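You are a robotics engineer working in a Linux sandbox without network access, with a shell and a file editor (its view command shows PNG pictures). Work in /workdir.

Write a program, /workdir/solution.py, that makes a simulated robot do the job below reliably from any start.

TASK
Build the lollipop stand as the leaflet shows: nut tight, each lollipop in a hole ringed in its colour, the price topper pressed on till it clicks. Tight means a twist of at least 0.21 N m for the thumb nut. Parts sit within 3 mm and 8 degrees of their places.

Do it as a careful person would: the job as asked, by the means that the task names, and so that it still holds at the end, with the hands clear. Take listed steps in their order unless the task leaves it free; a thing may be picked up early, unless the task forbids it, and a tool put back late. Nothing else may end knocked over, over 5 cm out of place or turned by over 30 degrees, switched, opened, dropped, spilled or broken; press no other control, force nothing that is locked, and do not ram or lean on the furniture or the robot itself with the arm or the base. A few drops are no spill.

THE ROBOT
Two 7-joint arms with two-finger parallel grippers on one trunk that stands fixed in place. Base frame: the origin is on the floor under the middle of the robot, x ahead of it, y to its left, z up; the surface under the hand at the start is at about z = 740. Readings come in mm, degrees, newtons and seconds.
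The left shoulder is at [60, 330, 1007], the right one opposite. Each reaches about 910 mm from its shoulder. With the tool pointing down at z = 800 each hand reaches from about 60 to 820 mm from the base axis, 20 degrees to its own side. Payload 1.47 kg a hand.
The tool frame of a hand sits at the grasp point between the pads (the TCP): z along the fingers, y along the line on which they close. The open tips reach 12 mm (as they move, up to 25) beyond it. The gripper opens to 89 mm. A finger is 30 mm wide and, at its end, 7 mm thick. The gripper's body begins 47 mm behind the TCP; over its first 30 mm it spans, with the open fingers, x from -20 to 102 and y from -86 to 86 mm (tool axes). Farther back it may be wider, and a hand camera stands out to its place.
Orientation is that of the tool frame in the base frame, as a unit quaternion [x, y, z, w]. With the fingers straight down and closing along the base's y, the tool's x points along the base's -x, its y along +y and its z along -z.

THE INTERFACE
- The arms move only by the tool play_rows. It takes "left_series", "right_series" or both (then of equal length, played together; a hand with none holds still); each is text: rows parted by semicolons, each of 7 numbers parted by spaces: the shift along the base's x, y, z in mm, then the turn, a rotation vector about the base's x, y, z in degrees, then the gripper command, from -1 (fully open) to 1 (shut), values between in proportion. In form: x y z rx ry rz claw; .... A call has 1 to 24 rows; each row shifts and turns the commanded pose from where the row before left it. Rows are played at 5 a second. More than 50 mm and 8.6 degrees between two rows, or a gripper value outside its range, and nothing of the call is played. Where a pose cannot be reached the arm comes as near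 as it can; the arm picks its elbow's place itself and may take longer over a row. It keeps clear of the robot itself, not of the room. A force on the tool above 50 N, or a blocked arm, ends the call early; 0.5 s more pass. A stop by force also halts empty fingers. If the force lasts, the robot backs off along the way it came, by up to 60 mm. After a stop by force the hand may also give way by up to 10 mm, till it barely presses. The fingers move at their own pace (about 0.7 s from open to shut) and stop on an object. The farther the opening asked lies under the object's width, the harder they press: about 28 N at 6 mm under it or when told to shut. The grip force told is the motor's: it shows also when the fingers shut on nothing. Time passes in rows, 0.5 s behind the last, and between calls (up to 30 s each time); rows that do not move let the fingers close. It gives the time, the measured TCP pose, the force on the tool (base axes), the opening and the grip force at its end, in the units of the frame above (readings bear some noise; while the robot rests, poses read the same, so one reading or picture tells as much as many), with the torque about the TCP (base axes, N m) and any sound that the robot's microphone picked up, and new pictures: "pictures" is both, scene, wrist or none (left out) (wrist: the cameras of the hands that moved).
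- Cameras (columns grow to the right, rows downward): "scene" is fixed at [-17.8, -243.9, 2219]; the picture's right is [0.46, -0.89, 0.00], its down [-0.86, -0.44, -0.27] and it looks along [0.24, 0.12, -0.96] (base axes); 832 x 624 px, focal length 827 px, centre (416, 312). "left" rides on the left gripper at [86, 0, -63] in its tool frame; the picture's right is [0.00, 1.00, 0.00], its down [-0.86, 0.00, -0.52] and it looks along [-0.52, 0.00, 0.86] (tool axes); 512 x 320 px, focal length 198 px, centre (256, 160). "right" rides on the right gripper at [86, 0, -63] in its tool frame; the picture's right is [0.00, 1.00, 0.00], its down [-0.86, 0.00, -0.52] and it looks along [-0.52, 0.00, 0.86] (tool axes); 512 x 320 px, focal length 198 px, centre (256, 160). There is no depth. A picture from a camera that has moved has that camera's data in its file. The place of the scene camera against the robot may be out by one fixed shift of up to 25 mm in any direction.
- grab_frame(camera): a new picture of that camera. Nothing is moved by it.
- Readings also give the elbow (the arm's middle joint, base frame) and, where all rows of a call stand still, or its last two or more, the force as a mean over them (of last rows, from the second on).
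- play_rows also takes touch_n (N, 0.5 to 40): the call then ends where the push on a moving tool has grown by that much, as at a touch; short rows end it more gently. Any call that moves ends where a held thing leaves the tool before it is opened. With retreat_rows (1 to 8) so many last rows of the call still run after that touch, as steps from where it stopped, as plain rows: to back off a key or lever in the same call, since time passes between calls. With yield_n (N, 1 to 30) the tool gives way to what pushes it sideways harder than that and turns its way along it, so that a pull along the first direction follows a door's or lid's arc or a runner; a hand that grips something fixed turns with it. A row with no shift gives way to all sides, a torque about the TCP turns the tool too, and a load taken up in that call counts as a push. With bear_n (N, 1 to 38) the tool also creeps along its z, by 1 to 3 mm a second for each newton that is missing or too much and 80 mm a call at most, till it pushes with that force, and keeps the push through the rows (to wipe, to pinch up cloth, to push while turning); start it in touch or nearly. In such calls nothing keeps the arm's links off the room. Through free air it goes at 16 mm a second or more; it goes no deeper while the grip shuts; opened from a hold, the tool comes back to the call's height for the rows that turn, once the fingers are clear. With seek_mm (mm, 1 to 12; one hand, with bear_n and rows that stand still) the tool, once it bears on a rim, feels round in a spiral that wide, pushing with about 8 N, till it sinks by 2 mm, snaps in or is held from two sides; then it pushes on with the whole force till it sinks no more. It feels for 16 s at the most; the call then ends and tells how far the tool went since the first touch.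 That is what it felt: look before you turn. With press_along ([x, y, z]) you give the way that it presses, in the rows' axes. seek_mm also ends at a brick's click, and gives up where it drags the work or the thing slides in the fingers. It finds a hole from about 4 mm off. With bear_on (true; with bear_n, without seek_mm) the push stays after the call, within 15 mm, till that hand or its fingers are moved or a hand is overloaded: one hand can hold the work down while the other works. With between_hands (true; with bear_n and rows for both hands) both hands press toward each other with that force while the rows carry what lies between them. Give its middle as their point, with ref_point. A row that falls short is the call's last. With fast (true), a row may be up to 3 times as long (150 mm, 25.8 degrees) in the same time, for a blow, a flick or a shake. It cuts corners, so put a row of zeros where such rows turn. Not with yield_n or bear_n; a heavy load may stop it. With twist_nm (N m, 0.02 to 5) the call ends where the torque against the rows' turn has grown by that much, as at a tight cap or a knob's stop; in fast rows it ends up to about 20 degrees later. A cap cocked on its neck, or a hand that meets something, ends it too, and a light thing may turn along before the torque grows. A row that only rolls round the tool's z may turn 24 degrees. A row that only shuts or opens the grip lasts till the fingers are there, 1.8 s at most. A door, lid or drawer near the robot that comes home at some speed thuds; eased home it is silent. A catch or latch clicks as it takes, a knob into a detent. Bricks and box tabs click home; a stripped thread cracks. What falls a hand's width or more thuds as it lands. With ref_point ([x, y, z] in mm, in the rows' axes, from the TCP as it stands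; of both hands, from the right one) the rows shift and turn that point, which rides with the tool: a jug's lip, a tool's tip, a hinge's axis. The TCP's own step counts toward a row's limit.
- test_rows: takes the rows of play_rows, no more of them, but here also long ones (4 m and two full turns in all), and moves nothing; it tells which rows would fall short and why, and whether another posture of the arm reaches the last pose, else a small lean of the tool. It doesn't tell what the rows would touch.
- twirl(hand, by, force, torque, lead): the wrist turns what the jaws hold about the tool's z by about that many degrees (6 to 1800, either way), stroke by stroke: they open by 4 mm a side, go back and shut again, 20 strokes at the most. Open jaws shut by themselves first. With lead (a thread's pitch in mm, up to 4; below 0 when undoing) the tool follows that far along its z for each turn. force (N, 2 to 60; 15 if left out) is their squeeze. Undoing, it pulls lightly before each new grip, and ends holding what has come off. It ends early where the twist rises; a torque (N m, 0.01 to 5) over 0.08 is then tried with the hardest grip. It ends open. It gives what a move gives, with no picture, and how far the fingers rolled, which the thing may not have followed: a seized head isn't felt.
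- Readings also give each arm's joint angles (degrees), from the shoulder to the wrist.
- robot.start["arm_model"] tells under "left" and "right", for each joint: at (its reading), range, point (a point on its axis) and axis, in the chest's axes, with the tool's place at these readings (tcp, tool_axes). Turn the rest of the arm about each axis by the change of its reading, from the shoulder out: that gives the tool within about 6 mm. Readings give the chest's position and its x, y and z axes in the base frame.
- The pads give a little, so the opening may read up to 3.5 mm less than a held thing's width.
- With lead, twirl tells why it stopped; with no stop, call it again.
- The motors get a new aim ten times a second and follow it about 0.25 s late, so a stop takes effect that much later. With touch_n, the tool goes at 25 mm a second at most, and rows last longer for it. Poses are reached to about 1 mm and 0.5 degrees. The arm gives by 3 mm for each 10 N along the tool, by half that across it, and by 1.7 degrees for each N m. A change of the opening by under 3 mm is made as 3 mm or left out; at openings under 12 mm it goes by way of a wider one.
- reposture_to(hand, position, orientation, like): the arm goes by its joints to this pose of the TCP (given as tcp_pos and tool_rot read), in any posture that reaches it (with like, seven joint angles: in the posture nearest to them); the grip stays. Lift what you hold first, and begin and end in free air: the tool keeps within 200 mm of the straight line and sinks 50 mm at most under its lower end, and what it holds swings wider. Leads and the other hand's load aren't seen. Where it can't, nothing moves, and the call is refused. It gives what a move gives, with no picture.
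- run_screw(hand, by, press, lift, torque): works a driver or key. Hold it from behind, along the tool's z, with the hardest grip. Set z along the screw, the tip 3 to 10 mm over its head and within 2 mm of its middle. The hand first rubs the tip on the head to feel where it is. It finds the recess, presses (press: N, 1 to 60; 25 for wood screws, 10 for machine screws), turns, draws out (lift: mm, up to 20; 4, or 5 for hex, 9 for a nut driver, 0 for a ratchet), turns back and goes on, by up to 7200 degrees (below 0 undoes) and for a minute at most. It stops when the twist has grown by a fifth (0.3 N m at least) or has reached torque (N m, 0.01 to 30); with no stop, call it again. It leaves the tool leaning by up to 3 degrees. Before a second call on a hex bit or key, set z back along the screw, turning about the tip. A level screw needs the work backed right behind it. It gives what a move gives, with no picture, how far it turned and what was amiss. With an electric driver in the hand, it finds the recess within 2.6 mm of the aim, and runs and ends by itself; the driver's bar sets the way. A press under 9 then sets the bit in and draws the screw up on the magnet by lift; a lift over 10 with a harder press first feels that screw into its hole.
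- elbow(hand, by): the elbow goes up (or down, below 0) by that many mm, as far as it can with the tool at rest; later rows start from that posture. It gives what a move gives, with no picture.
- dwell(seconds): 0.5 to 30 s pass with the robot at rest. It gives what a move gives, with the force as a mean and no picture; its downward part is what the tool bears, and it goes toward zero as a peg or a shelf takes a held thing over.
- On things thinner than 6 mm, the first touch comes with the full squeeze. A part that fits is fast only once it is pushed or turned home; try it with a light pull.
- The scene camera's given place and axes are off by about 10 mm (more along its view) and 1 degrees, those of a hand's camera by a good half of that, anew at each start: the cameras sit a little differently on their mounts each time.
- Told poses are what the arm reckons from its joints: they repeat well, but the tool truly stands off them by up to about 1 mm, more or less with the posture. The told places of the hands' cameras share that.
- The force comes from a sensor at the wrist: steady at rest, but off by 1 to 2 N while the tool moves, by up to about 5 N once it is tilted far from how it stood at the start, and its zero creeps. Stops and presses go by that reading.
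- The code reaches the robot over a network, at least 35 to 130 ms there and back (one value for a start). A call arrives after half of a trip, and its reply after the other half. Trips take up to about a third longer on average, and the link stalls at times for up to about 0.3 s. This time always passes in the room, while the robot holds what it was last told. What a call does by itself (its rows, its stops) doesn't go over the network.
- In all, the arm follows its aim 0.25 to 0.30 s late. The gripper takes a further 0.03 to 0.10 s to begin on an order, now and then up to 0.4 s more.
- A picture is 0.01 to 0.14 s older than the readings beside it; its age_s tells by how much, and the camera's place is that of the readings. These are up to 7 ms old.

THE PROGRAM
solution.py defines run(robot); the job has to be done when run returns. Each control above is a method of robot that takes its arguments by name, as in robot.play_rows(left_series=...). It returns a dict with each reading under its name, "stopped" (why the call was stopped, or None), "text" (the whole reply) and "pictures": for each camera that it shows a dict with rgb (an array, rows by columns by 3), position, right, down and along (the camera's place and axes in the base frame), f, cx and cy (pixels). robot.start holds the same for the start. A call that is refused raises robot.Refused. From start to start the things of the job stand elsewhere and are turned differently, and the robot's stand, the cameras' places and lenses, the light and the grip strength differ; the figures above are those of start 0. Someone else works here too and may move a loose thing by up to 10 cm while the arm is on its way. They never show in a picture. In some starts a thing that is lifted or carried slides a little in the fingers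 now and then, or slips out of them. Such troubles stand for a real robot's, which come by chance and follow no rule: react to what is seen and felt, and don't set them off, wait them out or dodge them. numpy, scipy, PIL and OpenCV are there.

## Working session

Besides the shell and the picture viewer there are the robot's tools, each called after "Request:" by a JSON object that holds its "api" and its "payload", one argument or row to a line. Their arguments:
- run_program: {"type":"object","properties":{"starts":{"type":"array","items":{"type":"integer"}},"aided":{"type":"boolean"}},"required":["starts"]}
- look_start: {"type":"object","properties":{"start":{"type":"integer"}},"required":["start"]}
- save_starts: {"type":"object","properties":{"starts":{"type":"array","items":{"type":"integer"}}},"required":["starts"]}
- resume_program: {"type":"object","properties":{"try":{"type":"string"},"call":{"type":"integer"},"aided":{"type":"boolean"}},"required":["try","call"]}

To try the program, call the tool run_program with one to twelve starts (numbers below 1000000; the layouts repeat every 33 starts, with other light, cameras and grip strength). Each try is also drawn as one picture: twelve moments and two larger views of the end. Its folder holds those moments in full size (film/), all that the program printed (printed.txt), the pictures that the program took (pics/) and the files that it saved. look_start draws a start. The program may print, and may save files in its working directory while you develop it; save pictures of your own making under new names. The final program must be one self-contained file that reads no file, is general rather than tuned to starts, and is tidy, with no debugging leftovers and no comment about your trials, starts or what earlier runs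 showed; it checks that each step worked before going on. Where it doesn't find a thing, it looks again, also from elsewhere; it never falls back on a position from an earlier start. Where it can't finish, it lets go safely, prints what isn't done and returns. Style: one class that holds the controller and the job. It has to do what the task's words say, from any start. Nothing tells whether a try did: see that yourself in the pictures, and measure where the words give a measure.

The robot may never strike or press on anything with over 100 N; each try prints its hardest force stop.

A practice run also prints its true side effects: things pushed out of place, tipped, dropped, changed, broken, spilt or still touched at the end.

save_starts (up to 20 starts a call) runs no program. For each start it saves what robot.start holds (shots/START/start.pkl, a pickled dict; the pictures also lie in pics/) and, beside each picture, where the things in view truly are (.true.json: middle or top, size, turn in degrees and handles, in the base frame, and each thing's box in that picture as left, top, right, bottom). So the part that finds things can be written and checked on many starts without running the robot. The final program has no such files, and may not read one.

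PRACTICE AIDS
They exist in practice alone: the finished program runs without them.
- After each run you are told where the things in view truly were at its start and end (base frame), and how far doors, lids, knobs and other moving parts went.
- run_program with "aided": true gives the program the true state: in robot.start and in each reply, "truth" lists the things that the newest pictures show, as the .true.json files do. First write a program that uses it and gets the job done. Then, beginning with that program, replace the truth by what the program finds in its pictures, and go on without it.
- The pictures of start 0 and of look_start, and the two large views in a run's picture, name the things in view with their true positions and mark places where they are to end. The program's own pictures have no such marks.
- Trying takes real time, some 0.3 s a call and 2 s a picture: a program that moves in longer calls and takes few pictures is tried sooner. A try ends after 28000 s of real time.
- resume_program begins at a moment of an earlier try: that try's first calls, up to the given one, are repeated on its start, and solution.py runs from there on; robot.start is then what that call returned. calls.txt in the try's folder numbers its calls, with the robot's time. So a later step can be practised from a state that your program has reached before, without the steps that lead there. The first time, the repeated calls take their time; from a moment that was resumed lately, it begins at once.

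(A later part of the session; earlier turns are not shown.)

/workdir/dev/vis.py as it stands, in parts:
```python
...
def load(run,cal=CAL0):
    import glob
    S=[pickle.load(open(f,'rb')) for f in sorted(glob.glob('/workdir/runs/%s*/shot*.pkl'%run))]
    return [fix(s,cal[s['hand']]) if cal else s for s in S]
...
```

View /workdir/tmp/a.png

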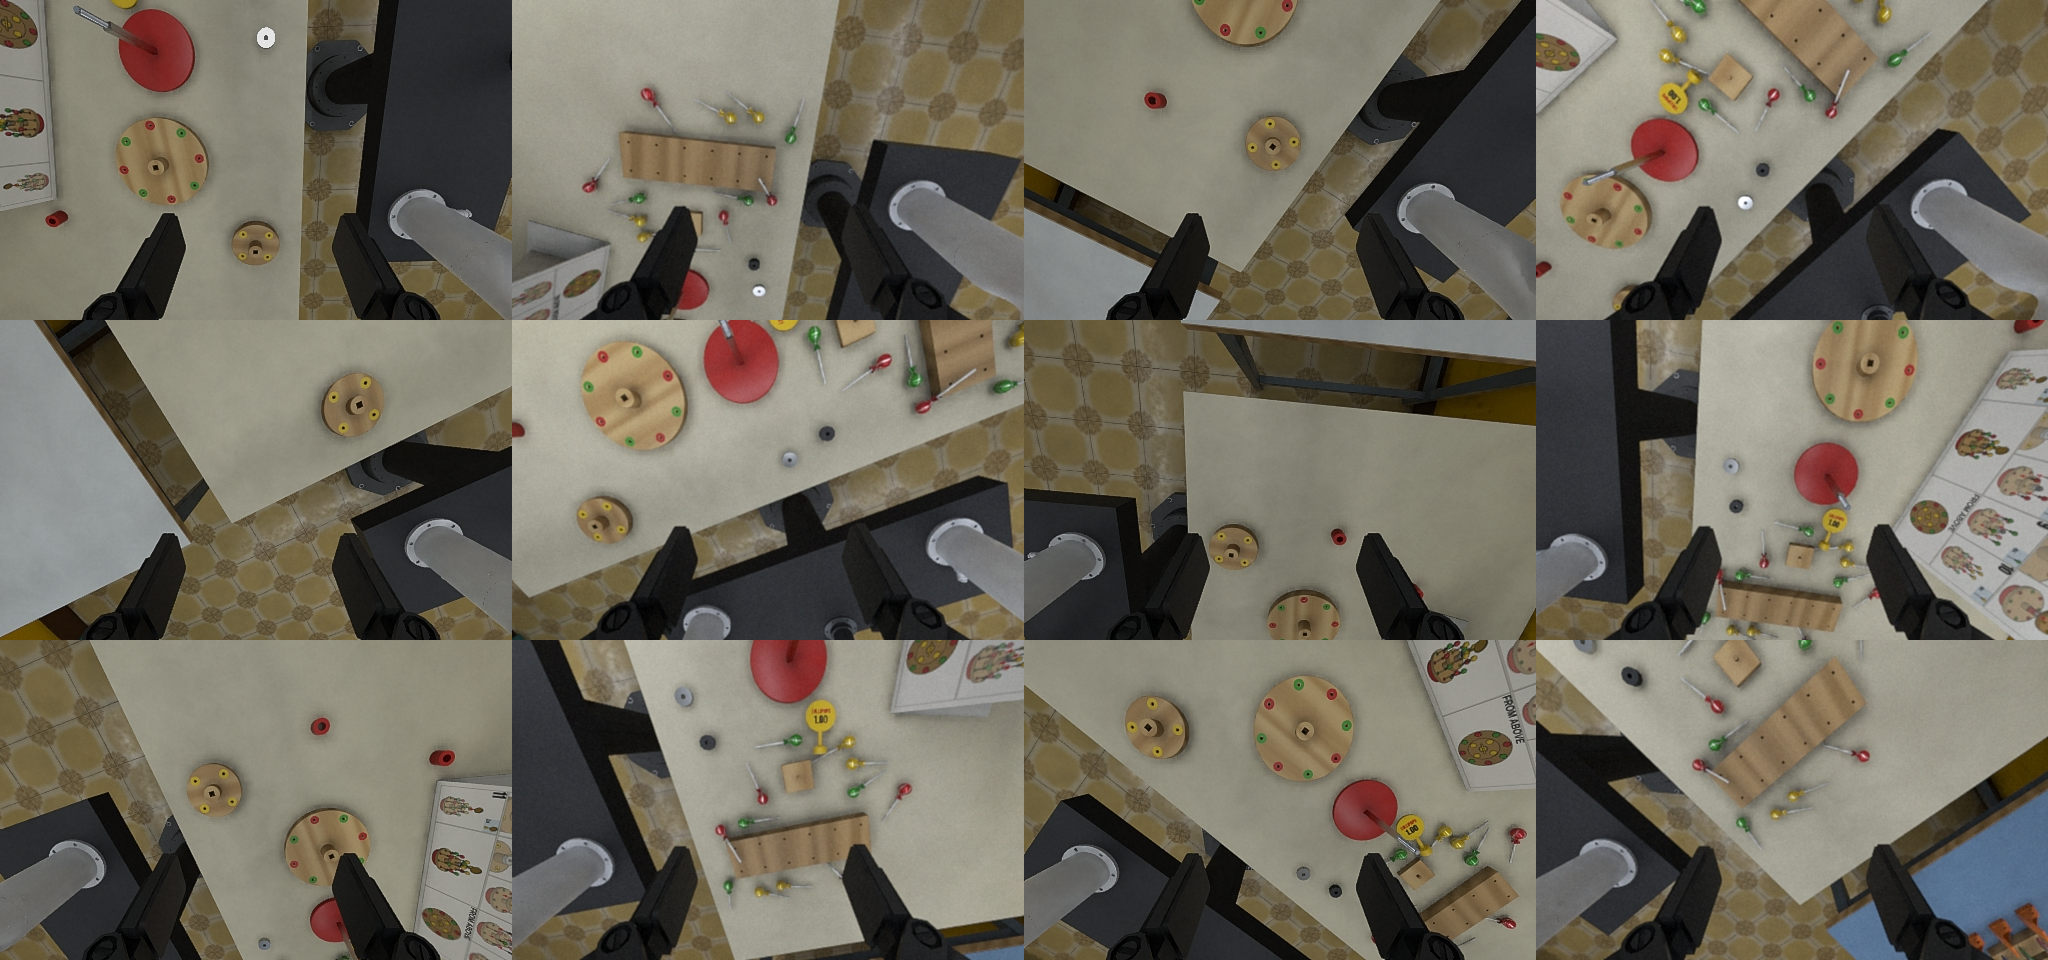

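View /workdir/tmp/b.png

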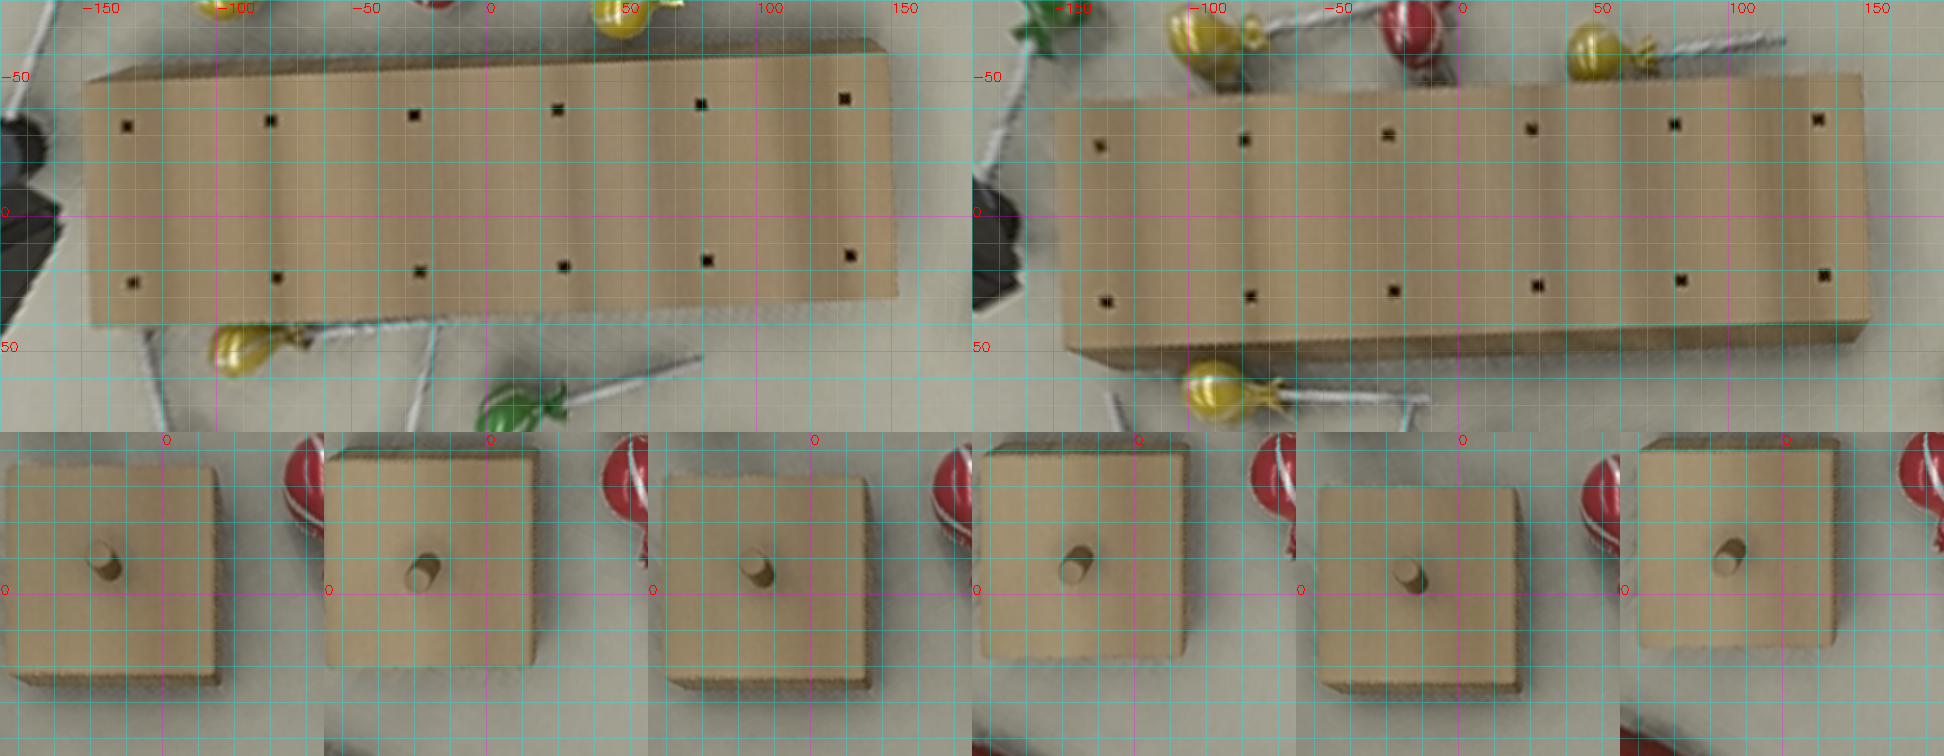

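```bash
cd /workdir && ls && cat src/a_geometry.py && cat src/m_motion.py
```

```text
dev
pics
runs
shots
solution.py
src
start0
tmp
"""Builds the lollipop stand: threads the parts on the post, tightens the nut,
stands each lollipop in a hole of its colour and presses the price topper on.

Lengths are in mm and angles in degrees; places are in the robot's base frame.
"""
from types import SimpleNamespace

import cv2
import numpy as np
from scipy.optimize import least_squares
from scipy.spatial.transform import Rotation

HANDS = ("left", "right")
OTHER = {"left": "right", "right": "left"}
SIDE = {"left": 1.0, "right": -1.0}
EX, EY, UP = np.eye(3)
DOWN = np.diag([-1.0, 1.0, -1.0])
FULL_GAP = 88.8


# ---------------------------------------------------------------- geometry

def vec(*values):
    return np.array(values, float)


def norm(v):
    return np.linalg.norm(v, axis=-1)


def unit(v):
    v = np.asarray(v, float)
    return v / np.maximum(norm(v), 1e-9)[..., None]


def heading(angle):
    """The level unit vector(s) at this azimuth."""
    a = np.radians(angle)
    return np.stack([np.cos(a), np.sin(a), np.zeros_like(a)], -1)


def azimuth(v):
    return np.degrees(np.arctan2(v[..., 1], v[..., 0]))


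def wrap(angle, period=360.0):
    return (angle + period / 2) % period - period / 2


def turn(rotvec):
    return Rotation.from_rotvec(rotvec, degrees=True).as_matrix()


def rotvec(matrix):
    return Rotation.from_matrix(matrix).as_rotvec(degrees=True)


def swing(a, b):
    """The shortest rotation that takes direction a to direction b."""
    axis = np.cross(a, b)
    return turn(unit(axis) * np.degrees(np.arctan2(norm(axis), a @ b)))


def frame(z, x):
    """The axes with this z, and with an x as near as may be to the given one."""
    z = unit(z)
    y = unit(np.cross(z, x))
    return np.stack([np.cross(y, z), y, z], -1)


def across(axis):
    """Two unit vectors square to an axis and to each other."""
    return frame(axis, EX if abs(axis[0]) < 0.8 else EY).T[:2]


def tool_axes(yaw, lean=0.0):
    """The tool pointing down with its camera looking toward yaw; a lean above 0 lowers the camera."""
    return turn(yaw * UP) @ turn(-lean * EY) @ DOWN


# -------------------------------------------------------------- kinematics

def arm_from_model(model, chest, chest_axes):
    return SimpleNamespace(
        at=np.radians(model["at"]),
        points=np.array(model["point"]) @ chest_axes + chest,
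        axes=unit(np.array(model["axis"]) @ chest_axes),
        tcp=np.array(model["tcp"]) @ chest_axes + chest,
        tool=Rotation.from_matrix((np.array(model["tool_axes"]) @ chest_axes).T).as_matrix())


def forward(arm, joints):
    """Tool places, tool axes, joint points and joint axes for rows of joint angles (radians)."""
    rot, shift = np.tile(np.eye(3), (len(joints), 1, 1)), np.zeros((len(joints), 3))
    points, axes = [], []
    for k, (point, axis) in enumerate(zip(arm.points, arm.axes)):
        points.append(rot @ point + shift)
        axes.append(rot @ axis)
        skew = np.cross(np.eye(3), axis)
        angle = (joints[:, k] - arm.at[k])[:, None, None]
        rot = rot @ (np.eye(3) + np.sin(angle) * skew + (1 - np.cos(angle)) * skew @ skew)
        shift = points[-1] - rot @ point
    return rot @ arm.tcp + shift, rot @ arm.tool, np.stack(points, 1), np.stack(axes, 1)


def postures(arm, places, rots):
    """Elbow-up joint angles (degrees) for tool poses, and a cost for each: inf where out of reach."""
    places, rots = np.reshape(places, (-1, 3)), np.reshape(rots, (-1, 3, 3))
    sense = np.sign(arm.axes[0, 2])
    bearing = azimuth(places - 200 * rots[:, :, 2] - arm.points[0])
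    roll = wrap(bearing - azimuth(rots[:, :, 0] + np.cross(rots[:, :, 1], -UP)))
    joints = np.tile(vec(0, 15, 0, 105, 0, 60, 0), (len(places), 1))
    joints[:, 0], joints[:, 6] = sense * bearing, sense * roll
    joints = np.radians(joints)
    free = [0, 1, 3, 4, 5, 6]
    for _ in range(24):
        place, rot, points, axes = forward(arm, joints)
        error = np.hstack([(places - place) / 300, np.radians(rotvec(rots @ rot.transpose(0, 2, 1)))])
        if np.abs(error).max() < 1e-3:
            break
        jac = np.concatenate([np.cross(axes, place[:, None] - points) / 300, axes], 2)[:, free]
        step = np.linalg.solve(jac @ jac.transpose(0, 2, 1) + 2e-3 * np.eye(6), jac @ error[..., None])[..., 0]
        joints[:, free] += step / np.maximum(1, np.abs(step).max(1) / 0.4)[:, None]
    joints = wrap(np.degrees(joints))
    elbow, twist, bend, roll = joints[:, 3], np.abs(joints[:, 4]), joints[:, 5], np.abs(joints[:, 6])
    strain = np.stack([(roll - 100) / 25, (50 - elbow) / 25, (elbow - 155) / 15, (30 - bend) / 15,
                       (twist - 75) / 30, (bend - 130) / 20], 1)
    cost = (np.maximum(strain, 0) ** 2).sum(1)
    unfit = (norm(error) > 5e-3) | (roll > 135) | (elbow < 22) | (elbow > 174) | (bend < 10) | (twist > 125)
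    return joints, np.where(unfit, np.inf, cost)


def split_rotation(rot):
    """A tool orientation as the lean of its z from straight down (a rotation vector) and its yaw."""
    lean = swing(-UP, rot[:, 2])
    return rotvec(lean), azimuth(-(lean.T @ rot)[:, 0])


class StandBuilder:
    """The controller of both arms, and the job."""

    def __init__(self, robot):
        self.robot = robot
        self.state = dict(robot.start)
        chest, chest_axes = np.array(self.state["chest position"]), np.array(self.state["chest axes"])
        self.arms = {h: arm_from_model(robot.start["arm_model"][h], chest, chest_axes) for h in HANDS}
        self.aim = {h: self.pose(h) for h in HANDS}
        self.gap = {h: FULL_GAP for h in HANDS}

    # ------------------------------------------------------------ controller

    def pose(self, hand):
        return np.array(self.state[f"{hand}_tcp_pos"]), Rotation.from_quat(self.state[f"{hand}_tool_rot"]).as_matrix()

    def force(self, hand):
        return np.array(self.state[f"{hand}_ft_force"])

    def opening(self, hand):
        return self.state[f"{hand}_finger_gap"]

    def call(self, control, **options):
        reply = getattr(self.robot, control)(**options)
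        self.state.update(reply)
        return reply

    def rows(self, hand, path, step, sweep):
        """Cuts a path of poses into rows of at most step mm and sweep degrees."""
        place, rot = self.aim[hand]
        claw = 1 - 2 * self.gap[hand] / FULL_GAP
        rows = []
        for to_place, to_rot in path:
            shift, spin = to_place - place, rotvec(to_rot @ rot.T)
            count = max(1, int(np.ceil(max(norm(shift) / step, norm(spin) / sweep))))
            rows += [np.r_[shift / count, spin / count, claw]] * count
            place, rot = to_place, to_rot
        return rows

    def play(self, paths, step=48.0, sweep=8.4, rest=0, pictures="none", **options):
        """Plays a path of poses for each hand named, and gives the last reply."""
        series = {h: self.rows(h, path, step, sweep) for h, path in paths.items()}
        length = max(len(rows) for rows in series.values()) + rest
        for rows in series.values():
            rows += [np.r_[np.zeros(6), rows[-1][6]]] * (length - len(rows))
        for first in range(0, length, 24):
            texts = {f"{h}_series": "; ".join(" ".join(f"{v:.4f}" for v in row) for row in rows[first:first + 24])
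                     for h, rows in series.items()}
            reply = self.call("play_rows", pictures=pictures if first + 24 >= length else "none", **texts, **options)
            if reply["stopped"]:
                break
        for hand, path in paths.items():
            place, rot = self.pose(hand)
            astray = norm(place - path[-1][0]) > 3 or norm(rotvec(rot @ path[-1][1].T)) > 2
            self.aim[hand] = (place, rot) if reply["stopped"] or astray or "bear_n" in options else path[-1]
        return reply

    def move(self, hand, place=None, rot=None, **options):
        """Moves a hand in a straight line."""
        goal = (self.aim[hand][0] if place is None else np.array(place, float),
                self.aim[hand][1] if rot is None else rot)
        return self.play({hand: [goal]}, **options)

    def shift(self, hand, by, **options):
        return self.move(hand, self.aim[hand][0] + by, **options)

    def grip(self, hand, gap, **options):
        """Drives the fingers to an opening, and waits for them."""
        self.gap[hand] = float(np.clip(gap, 0, FULL_GAP))
        return self.move(hand, **options)

    def route(self, hand, place, rot, height=None):
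        """A path to a pose, by way of a height, that turns the wrist the way round which its joints allow."""
        start, start_rot = self.aim[hand]
        arm = self.arms[hand]
        now = np.array(self.state[f"{hand}_joint angles"])
        blend = np.linspace(0, 1, 12)[:, None]
        between = forward(arm, np.radians(now + blend * (postures(arm, place, rot)[0] - now)))[1]
        yaws = np.unwrap([split_rotation(r)[1] for r in [start_rot, *between, rot]], period=360)
        lean_from, lean_to = split_rotation(start_rot)[0], split_rotation(rot)[0]
        lift = [p.copy() for p in (start, place)]
        if height is not None:
            for p in lift:
                p[2] = max(p[2], height)
        turning = np.hypot(yaws[-1] - yaws[0], norm(lean_to - lean_from))
        count = max(1, int(np.ceil(max(norm(lift[1] - lift[0]) / 47, turning / 8))))
        path = [(lift[0], start_rot)] if lift[0][2] > start[2] + 0.5 else []
        for s in np.linspace(0, 1, count + 1)[1:]:
            lean, yaw = lean_from + s * (lean_to - lean_from), yaws[0] + s * (yaws[-1] - yaws[0])
            path.append((lift[0] + s * (lift[1] - lift[0]), turn(lean) @ tool_axes(yaw)))
        return path + ([(place, rot)] if lift[1][2] > place[2] + 0.5 else [])

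    def go(self, hand, place, rot, height=None, **options):
        return self.play({hand: self.route(hand, np.array(place, float), rot, height)}, **options)
```

```bash
cd /workdir && cat dev/exp.py dev/vis.py tmp/m.py tmp/mont.py tmp/cal.py && cat solution.py && ls runs tmp
```

```text
import pickle,sys
exec(open('/workdir/src/a_geometry.py').read()); exec(open('/workdir/src/m_motion.py').read())
np.set_printoptions(precision=2,suppress=True,linewidth=170)
class X(StandBuilder):
    n=0
    def __init__(s,robot):
        if 'arm_model' not in robot.start:
            robot.start['arm_model']=pickle.load(open('/workdir/shots/0/start.pkl','rb'))['arm_model']
        super().__init__(robot)
    def log(s,h,tag=''):
        t=s.state['text'].split('\n'); extra=[l for l in t if not l.startswith(('left_','right_','chest','t:','left joints','right joints','pictures'))]
        print('%-9s'%tag,s.state['t'],h[0],s.state[h+'_tcp_pos'],np.round(s.state[h+'_joint angles']).astype(int).tolist(),'gap',s.state[h+'_finger_gap'],'F',s.state[h+'_ft_force'],'M',s.state[h+'_moment'],extra or '')
    def shot(s,h,tag=''):
        r=s.move(h,pictures='wrist'); s.n+=1
        rec=dict(r['pictures'][h]); rec['st']={k:v for k,v in s.state.items() if k not in('pictures','truth','arm_model')}; rec['tag']=tag; rec['hand']=h
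        pickle.dump(rec,open('shot%03d.pkl'%s.n,'wb'))
    def trim(s,h,p):
        for k in range(3):
            s.move(h); e=np.array(p)-s.pose(h)[0]
            if norm(e[:2])<0.3: break
            s.shift(h,e*0.8)
import numpy as np, cv2, pickle
from scipy.spatial.transform import Rotation as Rot
def camR(p): return Rot.from_matrix(np.array([p['right'],p['down'],p['along']]).T).as_matrix()
def proj(p,X):
    c=(np.asarray(X,float)-p['position'])@camR(p); return np.stack([p['cx']+p['f']*c[...,0]/c[...,2],p['cy']+p['f']*c[...,1]/c[...,2]],-1)
def rect(p,o,u,v,ur,vr,s):
    U,V=np.meshgrid(np.arange(ur[0],ur[1],1/s),np.arange(vr[0],vr[1],1/s))
    q=proj(p,o+U[...,None]*u+V[...,None]*v).astype(np.float32)-0.5
    im=cv2.remap(p['rgb'],q[...,0],q[...,1],cv2.INTER_CUBIC)
    return im
def grid(im,ur,vr,s,step=10):
    im=im.copy(); o=im.copy()
    for a in range(int(np.ceil(ur[0]/step))*step,ur[1],step):
        x=int((a-ur[0])*s); cv2.line(o,(x,0),(x,im.shape[0]),(255,0,255) if a%50==0 else (0,255,255),1)
    for a in range(int(np.ceil(vr[0]/step))*step,vr[1],step):
        y=int((a-vr[0])*s); cv2.line(o,(0,y),(im.shape[1],y),(255,0,255) if a%50==0 else (0,255,255),1)
    im=cv2.addWeighted(im,0.7,o,0.3,0)
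    for a in range(int(np.ceil(ur[0]/50))*50,ur[1],50): cv2.putText(im,str(a),(int((a-ur[0])*s),12),0,0.45,(255,0,0),1)
    for a in range(int(np.ceil(vr[0]/50))*50,vr[1],50): cv2.putText(im,str(a),(0,int((a-vr[0])*s)),0,0.45,(255,0,0),1)
    return im
def save(f,im): cv2.imwrite(f,im[...,::-1])
CAL0={'left':np.array([-1.09,2.97,12.08,.624,-.082,.589]),'right':np.array([2.8,1.6,5.35,.11,-.353,.275])}
def fix(p,cal):
    p=dict(p); R=camR(p); p['position']=p['position']+R@cal[:3]; R=R@Rot.from_rotvec(cal[3:],degrees=True).as_matrix()
    p['right'],p['down'],p['along']=R.T; return p
def load(run,cal=CAL0):
    import glob
    S=[pickle.load(open(f,'rb')) for f in sorted(glob.glob('/workdir/runs/%s*/shot*.pkl'%run))]
    return [fix(s,cal[s['hand']]) if cal else s for s in S]
def rz(a): a=np.radians(a); return np.array([np.cos(a),np.sin(a),0]),np.array([-np.sin(a),np.cos(a),0])
import sys,glob
from PIL import Image, ImageDraw
# usage: m.py run scale cols n1 n2 ...
run=glob.glob('runs/%s*'%sys.argv[1])[0]; sc=float(sys.argv[2]); cols=int(sys.argv[3]); ns=sys.argv[4:]
fs=[f for n in ns for f in sorted(glob.glob(run+'/pics/%03d_*.png'%int(n)))]
w,h=int(512*sc),int(320*sc)
M=Image.new('RGB',(w*cols,h*((len(fs)+cols-1)//cols)))
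for k,f in enumerate(fs):
    i=Image.open(f).convert('RGB').resize((w,h),Image.LANCZOS); ImageDraw.Draw(i).text((3,3),f.split('/')[-1],fill=(255,0,255))
    M.paste(i,((k%cols)*w,(k//cols)*h))
M.save('tmp/a.png')
import sys
from PIL import Image
def mont(files, cols, out, scale=1.0):
    ims=[Image.open(f).convert('RGB') for f in files]
    ims=[i.resize((int(i.width*scale),int(i.height*scale)),Image.LANCZOS) for i in ims]
    w=max(i.width for i in ims);h=max(i.height for i in ims)
    rows=(len(ims)+cols-1)//cols
    M=Image.new('RGB',(w*cols,h*rows))
    for k,i in enumerate(ims): M.paste(i,((k%cols)*w,(k//cols)*h))
    M.save(out)
if __name__=='__main__':
    mont(sys.argv[4:],int(sys.argv[2]),sys.argv[1],float(sys.argv[3]))
import sys; sys.path.insert(0,'dev')
from vis import *
import glob
from scipy.optimize import least_squares
np.set_printoptions(precision=3,suppress=True,linewidth=150)
S=[pickle.load(open(f,'rb')) for f in sorted(glob.glob('runs/006_start0/shot*.pkl'))]
for hand in ('left','right'):
    C=[s for s in S if s['tag']=='cal' and s['hand']==hand]
    obs=[]
    for i,p in enumerate(C):
        o=np.array(p['st'][hand+'_tcp_pos']); R=Rot.from_quat(p['st'][hand+'_tool_rot']).as_matrix()
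        print(((p['position']-o)@R).round(2), Rot.from_matrix(R.T@camR(p)).as_euler('xyz',degrees=True).round(2))
        im=p['rgb'].astype(np.float32)+4
        a=np.log(im[...,0]/im[...,1])
        for col,m in (('r',a>0.6),('g',a<-0.2)):
            cs,_=cv2.findContours(m.astype(np.uint8),cv2.RETR_EXTERNAL,cv2.CHAIN_APPROX_NONE)
            for c in cs:
                if len(c)<15: continue
                mm=np.zeros(m.shape,np.uint8); cv2.fillConvexPoly(mm,cv2.convexHull(c),1)
                v,u=np.nonzero(mm)
                d=np.c_[(u+.5-p['cx'])/p['f'],(v+.5-p['cy'])/p['f'],np.ones(len(u))]@camR(p).T
                t=(756-p['position'][2])/d[:,2]; X=p['position']+d*t[:,None]; w=t**3
                area=(w/(p['position'][2]-756)).sum()/p['f']**2
                c=(X*w[:,None]).sum(0)/w.sum(); r=np.hypot(c[0]-512,c[1]-197)
                if 60<r<95 and 225<area<300 and u.min()>0 and v.min()>0:
                    ang=np.degrees(np.arctan2(c[1]-197,c[0]-512))+73; k=int(round(ang/45))%8
                    obs.append((i,k,proj(p,c),area,col))
    print(len(obs),np.mean([o[3] for o in obs]),[(o[1],o[4]) for o in obs[:8]])
    def res(x,fl):
        out=[]
        for i,k,uv,_,_ in obs:
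            p=C[i]; a=np.radians(x[3]+45*k); X=np.array([x[0]+x[4]*np.cos(a),x[1]+x[4]*np.sin(a),x[2]])
            c=Rot.from_rotvec(x[8:11],degrees=True).as_matrix().T@((X-p['position'])@camR(p)-x[5:8])
            n=c[:2]/c[2]; n=n*(1+fl*x[11])*(1+fl*x[12]*(n@n))
            out+=list(n*p['f']+[p['cx']+fl*x[13]*0,p['cy']]-uv)
        return np.array(out)
    for fl in (0,1):
        r=least_squares(res,np.r_[512,197,756,-73,77,np.zeros(9)],args=(fl,),loss='soft_l1',f_scale=0.5)
        print(hand,r.x,'rms',np.sqrt(np.mean(r.fun**2)))
        e=r.fun.reshape(-1,2); print(np.array([e[[j for j,o in enumerate(obs) if o[0]==i]].mean(0) for i in range(len(C))]).T)
exec(open('/workdir/dev/exp.py').read())
def run(robot):
    b=X(robot); V=[]
    for x,roll,ys in ((420,115,(150,380,600)),(520,245,(600,380,150))):
        for y in ys:
            paths={}
            for h in HANDS:
                p=vec(x,y if h=='left' else y-600,1060)
                paths[h]=b.route(h,p,tool_axes(azimuth(p-b.arms[h].points[0])+roll,-15),1060)
            r=b.play(paths,rest=1,pictures='wrist')
            for h in HANDS:
                rec=dict(r['pictures'][h]); rec['st']={k:v for k,v in b.state.items() if k not in('pictures','truth','arm_model')}; rec['hand']=h; V.append(rec)
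    print(b.state['left_joint angles'],b.state['right_joint angles'])
    pickle.dump(V,open('views.pkl','wb'))
runs:
002_start1
005_start0
006_start0
007_start0
008_start0
009_start0
010_start0
011_start0
012_start3
012_start8

tmp:
a.png
b.png
cal.py
m.py
mont.py
```

View /workdir/start0/pics/000_scene.png

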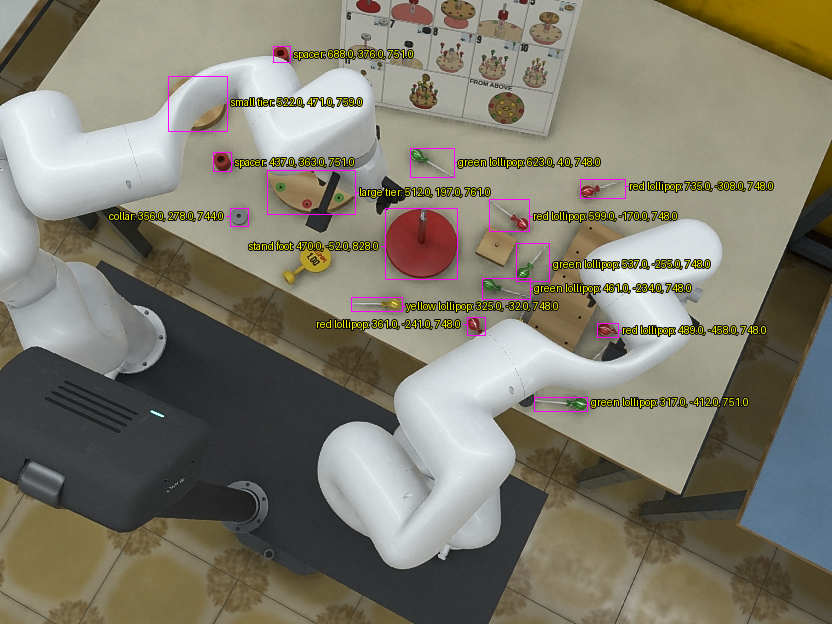

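```bash
cd /workdir && cat shots/0/pics/000_scene.true.json | python3 -c "
import json,sys
d=json.load(sys.stdin)
for t in (d if isinstance(d,list) else d['things']): print(t)
"; cat runs/011_start0/calls.txt | tail -12; cat runs/011_start0/printed.txt | tail -20; ls runs/011_start0
```

```text
{'name': 'stand foot', 'centre': [470.0, -52.0, 828.0], 'size': [136.0, 136.0, 176.0], 'yaw': 165.0, 'tilt': 0, 'foot_top_z': [740.0, 916.0], 'box': [385, 208, 457, 279]}
{'name': 'large tier', 'centre': [512.0, 197.0, 761.0], 'size': [184.0, 184.0, 42.0], 'yaw': -73.0, 'tilt': 0, 'foot_top_z': [740.0, 782.0], 'box': [267, 170, 355, 214]}
{'name': 'small tier', 'centre': [522.0, 471.0, 759.0], 'size': [112.0, 112.0, 38.0], 'yaw': 68.0, 'tilt': 0, 'foot_top_z': [740.0, 778.0], 'box': [168, 76, 227, 131]}
{'name': 'spacer', 'centre': [688.0, 376.0, 751.0], 'size': [30.0, 30.0, 22.0], 'yaw': 69.0, 'tilt': 0, 'foot_top_z': [740.0, 762.0], 'box': [273, 46, 290, 62]}
{'name': 'spacer', 'centre': [437.0, 363.0, 751.0], 'size': [30.0, 30.0, 22.0], 'yaw': -77.0, 'tilt': 0, 'foot_top_z': [740.0, 762.0], 'box': [213, 152, 231, 171]}
{'name': 'collar', 'centre': [356.0, 278.0, 744.0], 'size': [32.0, 32.0, 9.0], 'yaw': 1.0, 'tilt': 0, 'foot_top_z': [740.0, 749.0], 'box': [230, 208, 248, 226]}
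{'name': 'red lollipop', 'centre': [489.0, -458.0, 748.0], 'size': [25.0, 25.0, 95.0], 'yaw': -156.0, 'tilt': 83, 'foot_top_z': [729.0, 767.0], 'box': [597, 323, 618, 337]}
{'name': 'red lollipop', 'centre': [361.0, -241.0, 748.0], 'size': [25.0, 25.0, 95.0], 'yaw': 159.0, 'tilt': 83, 'foot_top_z': [729.0, 767.0], 'box': [467, 317, 485, 335]}
{'name': 'red lollipop', 'centre': [599.0, -170.0, 748.0], 'size': [25.0, 25.0, 95.0], 'yaw': -14.0, 'tilt': 83, 'foot_top_z': [729.0, 767.0], 'box': [489, 199, 529, 231]}
{'name': 'red lollipop', 'centre': [735.0, -308.0, 748.0], 'size': [25.0, 25.0, 95.0], 'yaw': -131.0, 'tilt': 83, 'foot_top_z': [729.0, 767.0], 'box': [580, 179, 625, 198]}
{'name': 'green lollipop', 'centre': [461.0, -234.0, 748.0], 'size': [25.0, 25.0, 95.0], 'yaw': -168.0, 'tilt': 83, 'foot_top_z': [729.0, 767.0], 'box': [482, 278, 530, 299]}
{'name': 'green lollipop', 'centre': [537.0, -255.0, 748.0], 'size': [25.0, 25.0, 95.0], 'yaw': -101.0, 'tilt': 83, 'foot_top_z': [729.0, 767.0], 'box': [516, 243, 549, 281]}
{'name': 'green lollipop', 'centre': [317.0, -412.0, 751.0], 'size': [25.0, 25.0, 95.0], 'yaw': 23.0, 'tilt': 87, 'foot_top_z': [736.0, 766.0], 'box': [534, 397, 587, 411]}
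{'name': 'green lollipop', 'centre': [623.0, 4.0, 748.0], 'size': [25.0, 25.0, 95.0], 'yaw': 178.0, 'tilt': 83, 'foot_top_z': [729.0, 767.0], 'box': [410, 148, 454, 177]}
{'name': 'yellow lollipop', 'centre': [325.0, -32.0, 748.0], 'size': [25.0, 25.0, 95.0], 'yaw': -126.0, 'tilt': 83, 'foot_top_z': [727.0, 769.0], 'box': [351, 297, 402, 311]}
{'name': 'yellow lollipop', 'centre': [583.0, -423.0, 748.0], 'size': [25.0, 25.0, 95.0], 'yaw': -104.0, 'tilt': 83, 'foot_top_z': [729.0, 767.0]}
168 234.6 s play_rows
169 235.5 s play_rows
170 237.4 s play_rows
171 238.3 s play_rows
172 251.4 s play_rows
173 252.2 s play_rows
174 316.1 s twirl
175 316.9 s play_rows
176 377.3 s twirl
177 378.1 s play_rows
178 412.4 s twirl
179 413.2 s play_rows
dict_keys(['stopped', 'text', 't', 'left_tcp_pos', 'left_tool_rot', 'left_ft_force', 'left_mean force', 'left_moment', 'left_finger_gap', 'left_gripper_force', 'left_joint angles', 'left_elbow', 'right_tcp_pos', 'right_tool_rot', 'right_ft_force', 'right_mean force', 'right_moment', 'right_finger_gap', 'right_gripper_force', 'right_joint angles', 'right_elbow', "right joints allow a turn about the tool's z of", 'the right tool went since the first touch', 'chest position', 'chest axes', 'stopped in row 4 (right hand)', 'truth', 'pictures', 'arm_model'])
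twirl     316.1 r [468.5, -51.0, 917.9] [21, 7, 14, 117, -2, 55, 153] gap 44.1 F [-0.3, -0.2, 0.0] M [0.02, -0.04, -0.01] ['fingers rolled: 1040.0', 'strokes: 7']
['chest axes: [[1.0, 0.0, 0.0], [0.0, 1.0, 0.0], [0.0, 0.0, 1.0]]', 'fingers rolled: 1040.0', 'strokes: 7'] (array([ 0.58, -0.72,  0.  ]), np.float64(62.77224952598094))
twirl     377.3 r [469.3, -51.3, 914.8] [26, 8, 10, 116, -3, 56, 154] gap 44.1 F [-0.3, -0.4, 0.1] M [0.06, -0.06, -0.01] ['fingers rolled: 900.0', 'strokes: 6']
['chest axes: [[1.0, 0.0, 0.0], [0.0, 1.0, 0.0], [0.0, 0.0, 1.0]]', 'fingers rolled: 900.0', 'strokes: 6'] (array([-0.78, -0.48,  0.  ]), np.float64(62.4189818255531))
twirl     412.4 r [468.6, -51.2, 913.4] [16, 8, 19, 117, -4, 55, -5] gap 44.1 F [-0.8, -0.4, -0.1] M [0.06, -0.12, -0.02] ['fingers rolled: 256.0', 'strokes: 4', 'stopped: the twist at the wrist rose to the torque asked for']
['fingers rolled: 256.0', 'strokes: 4', 'stopped: the twist at the wrist rose to the torque asked for'] (array([-0.14, -0.91,  0.  ]), np.float64(-137.69470958874047))
calls.txt
film
film.png
pics
printed.txt
shot001.pkl
shot002.pkl
shot003.pkl
shot004.pkl
solution.py
```

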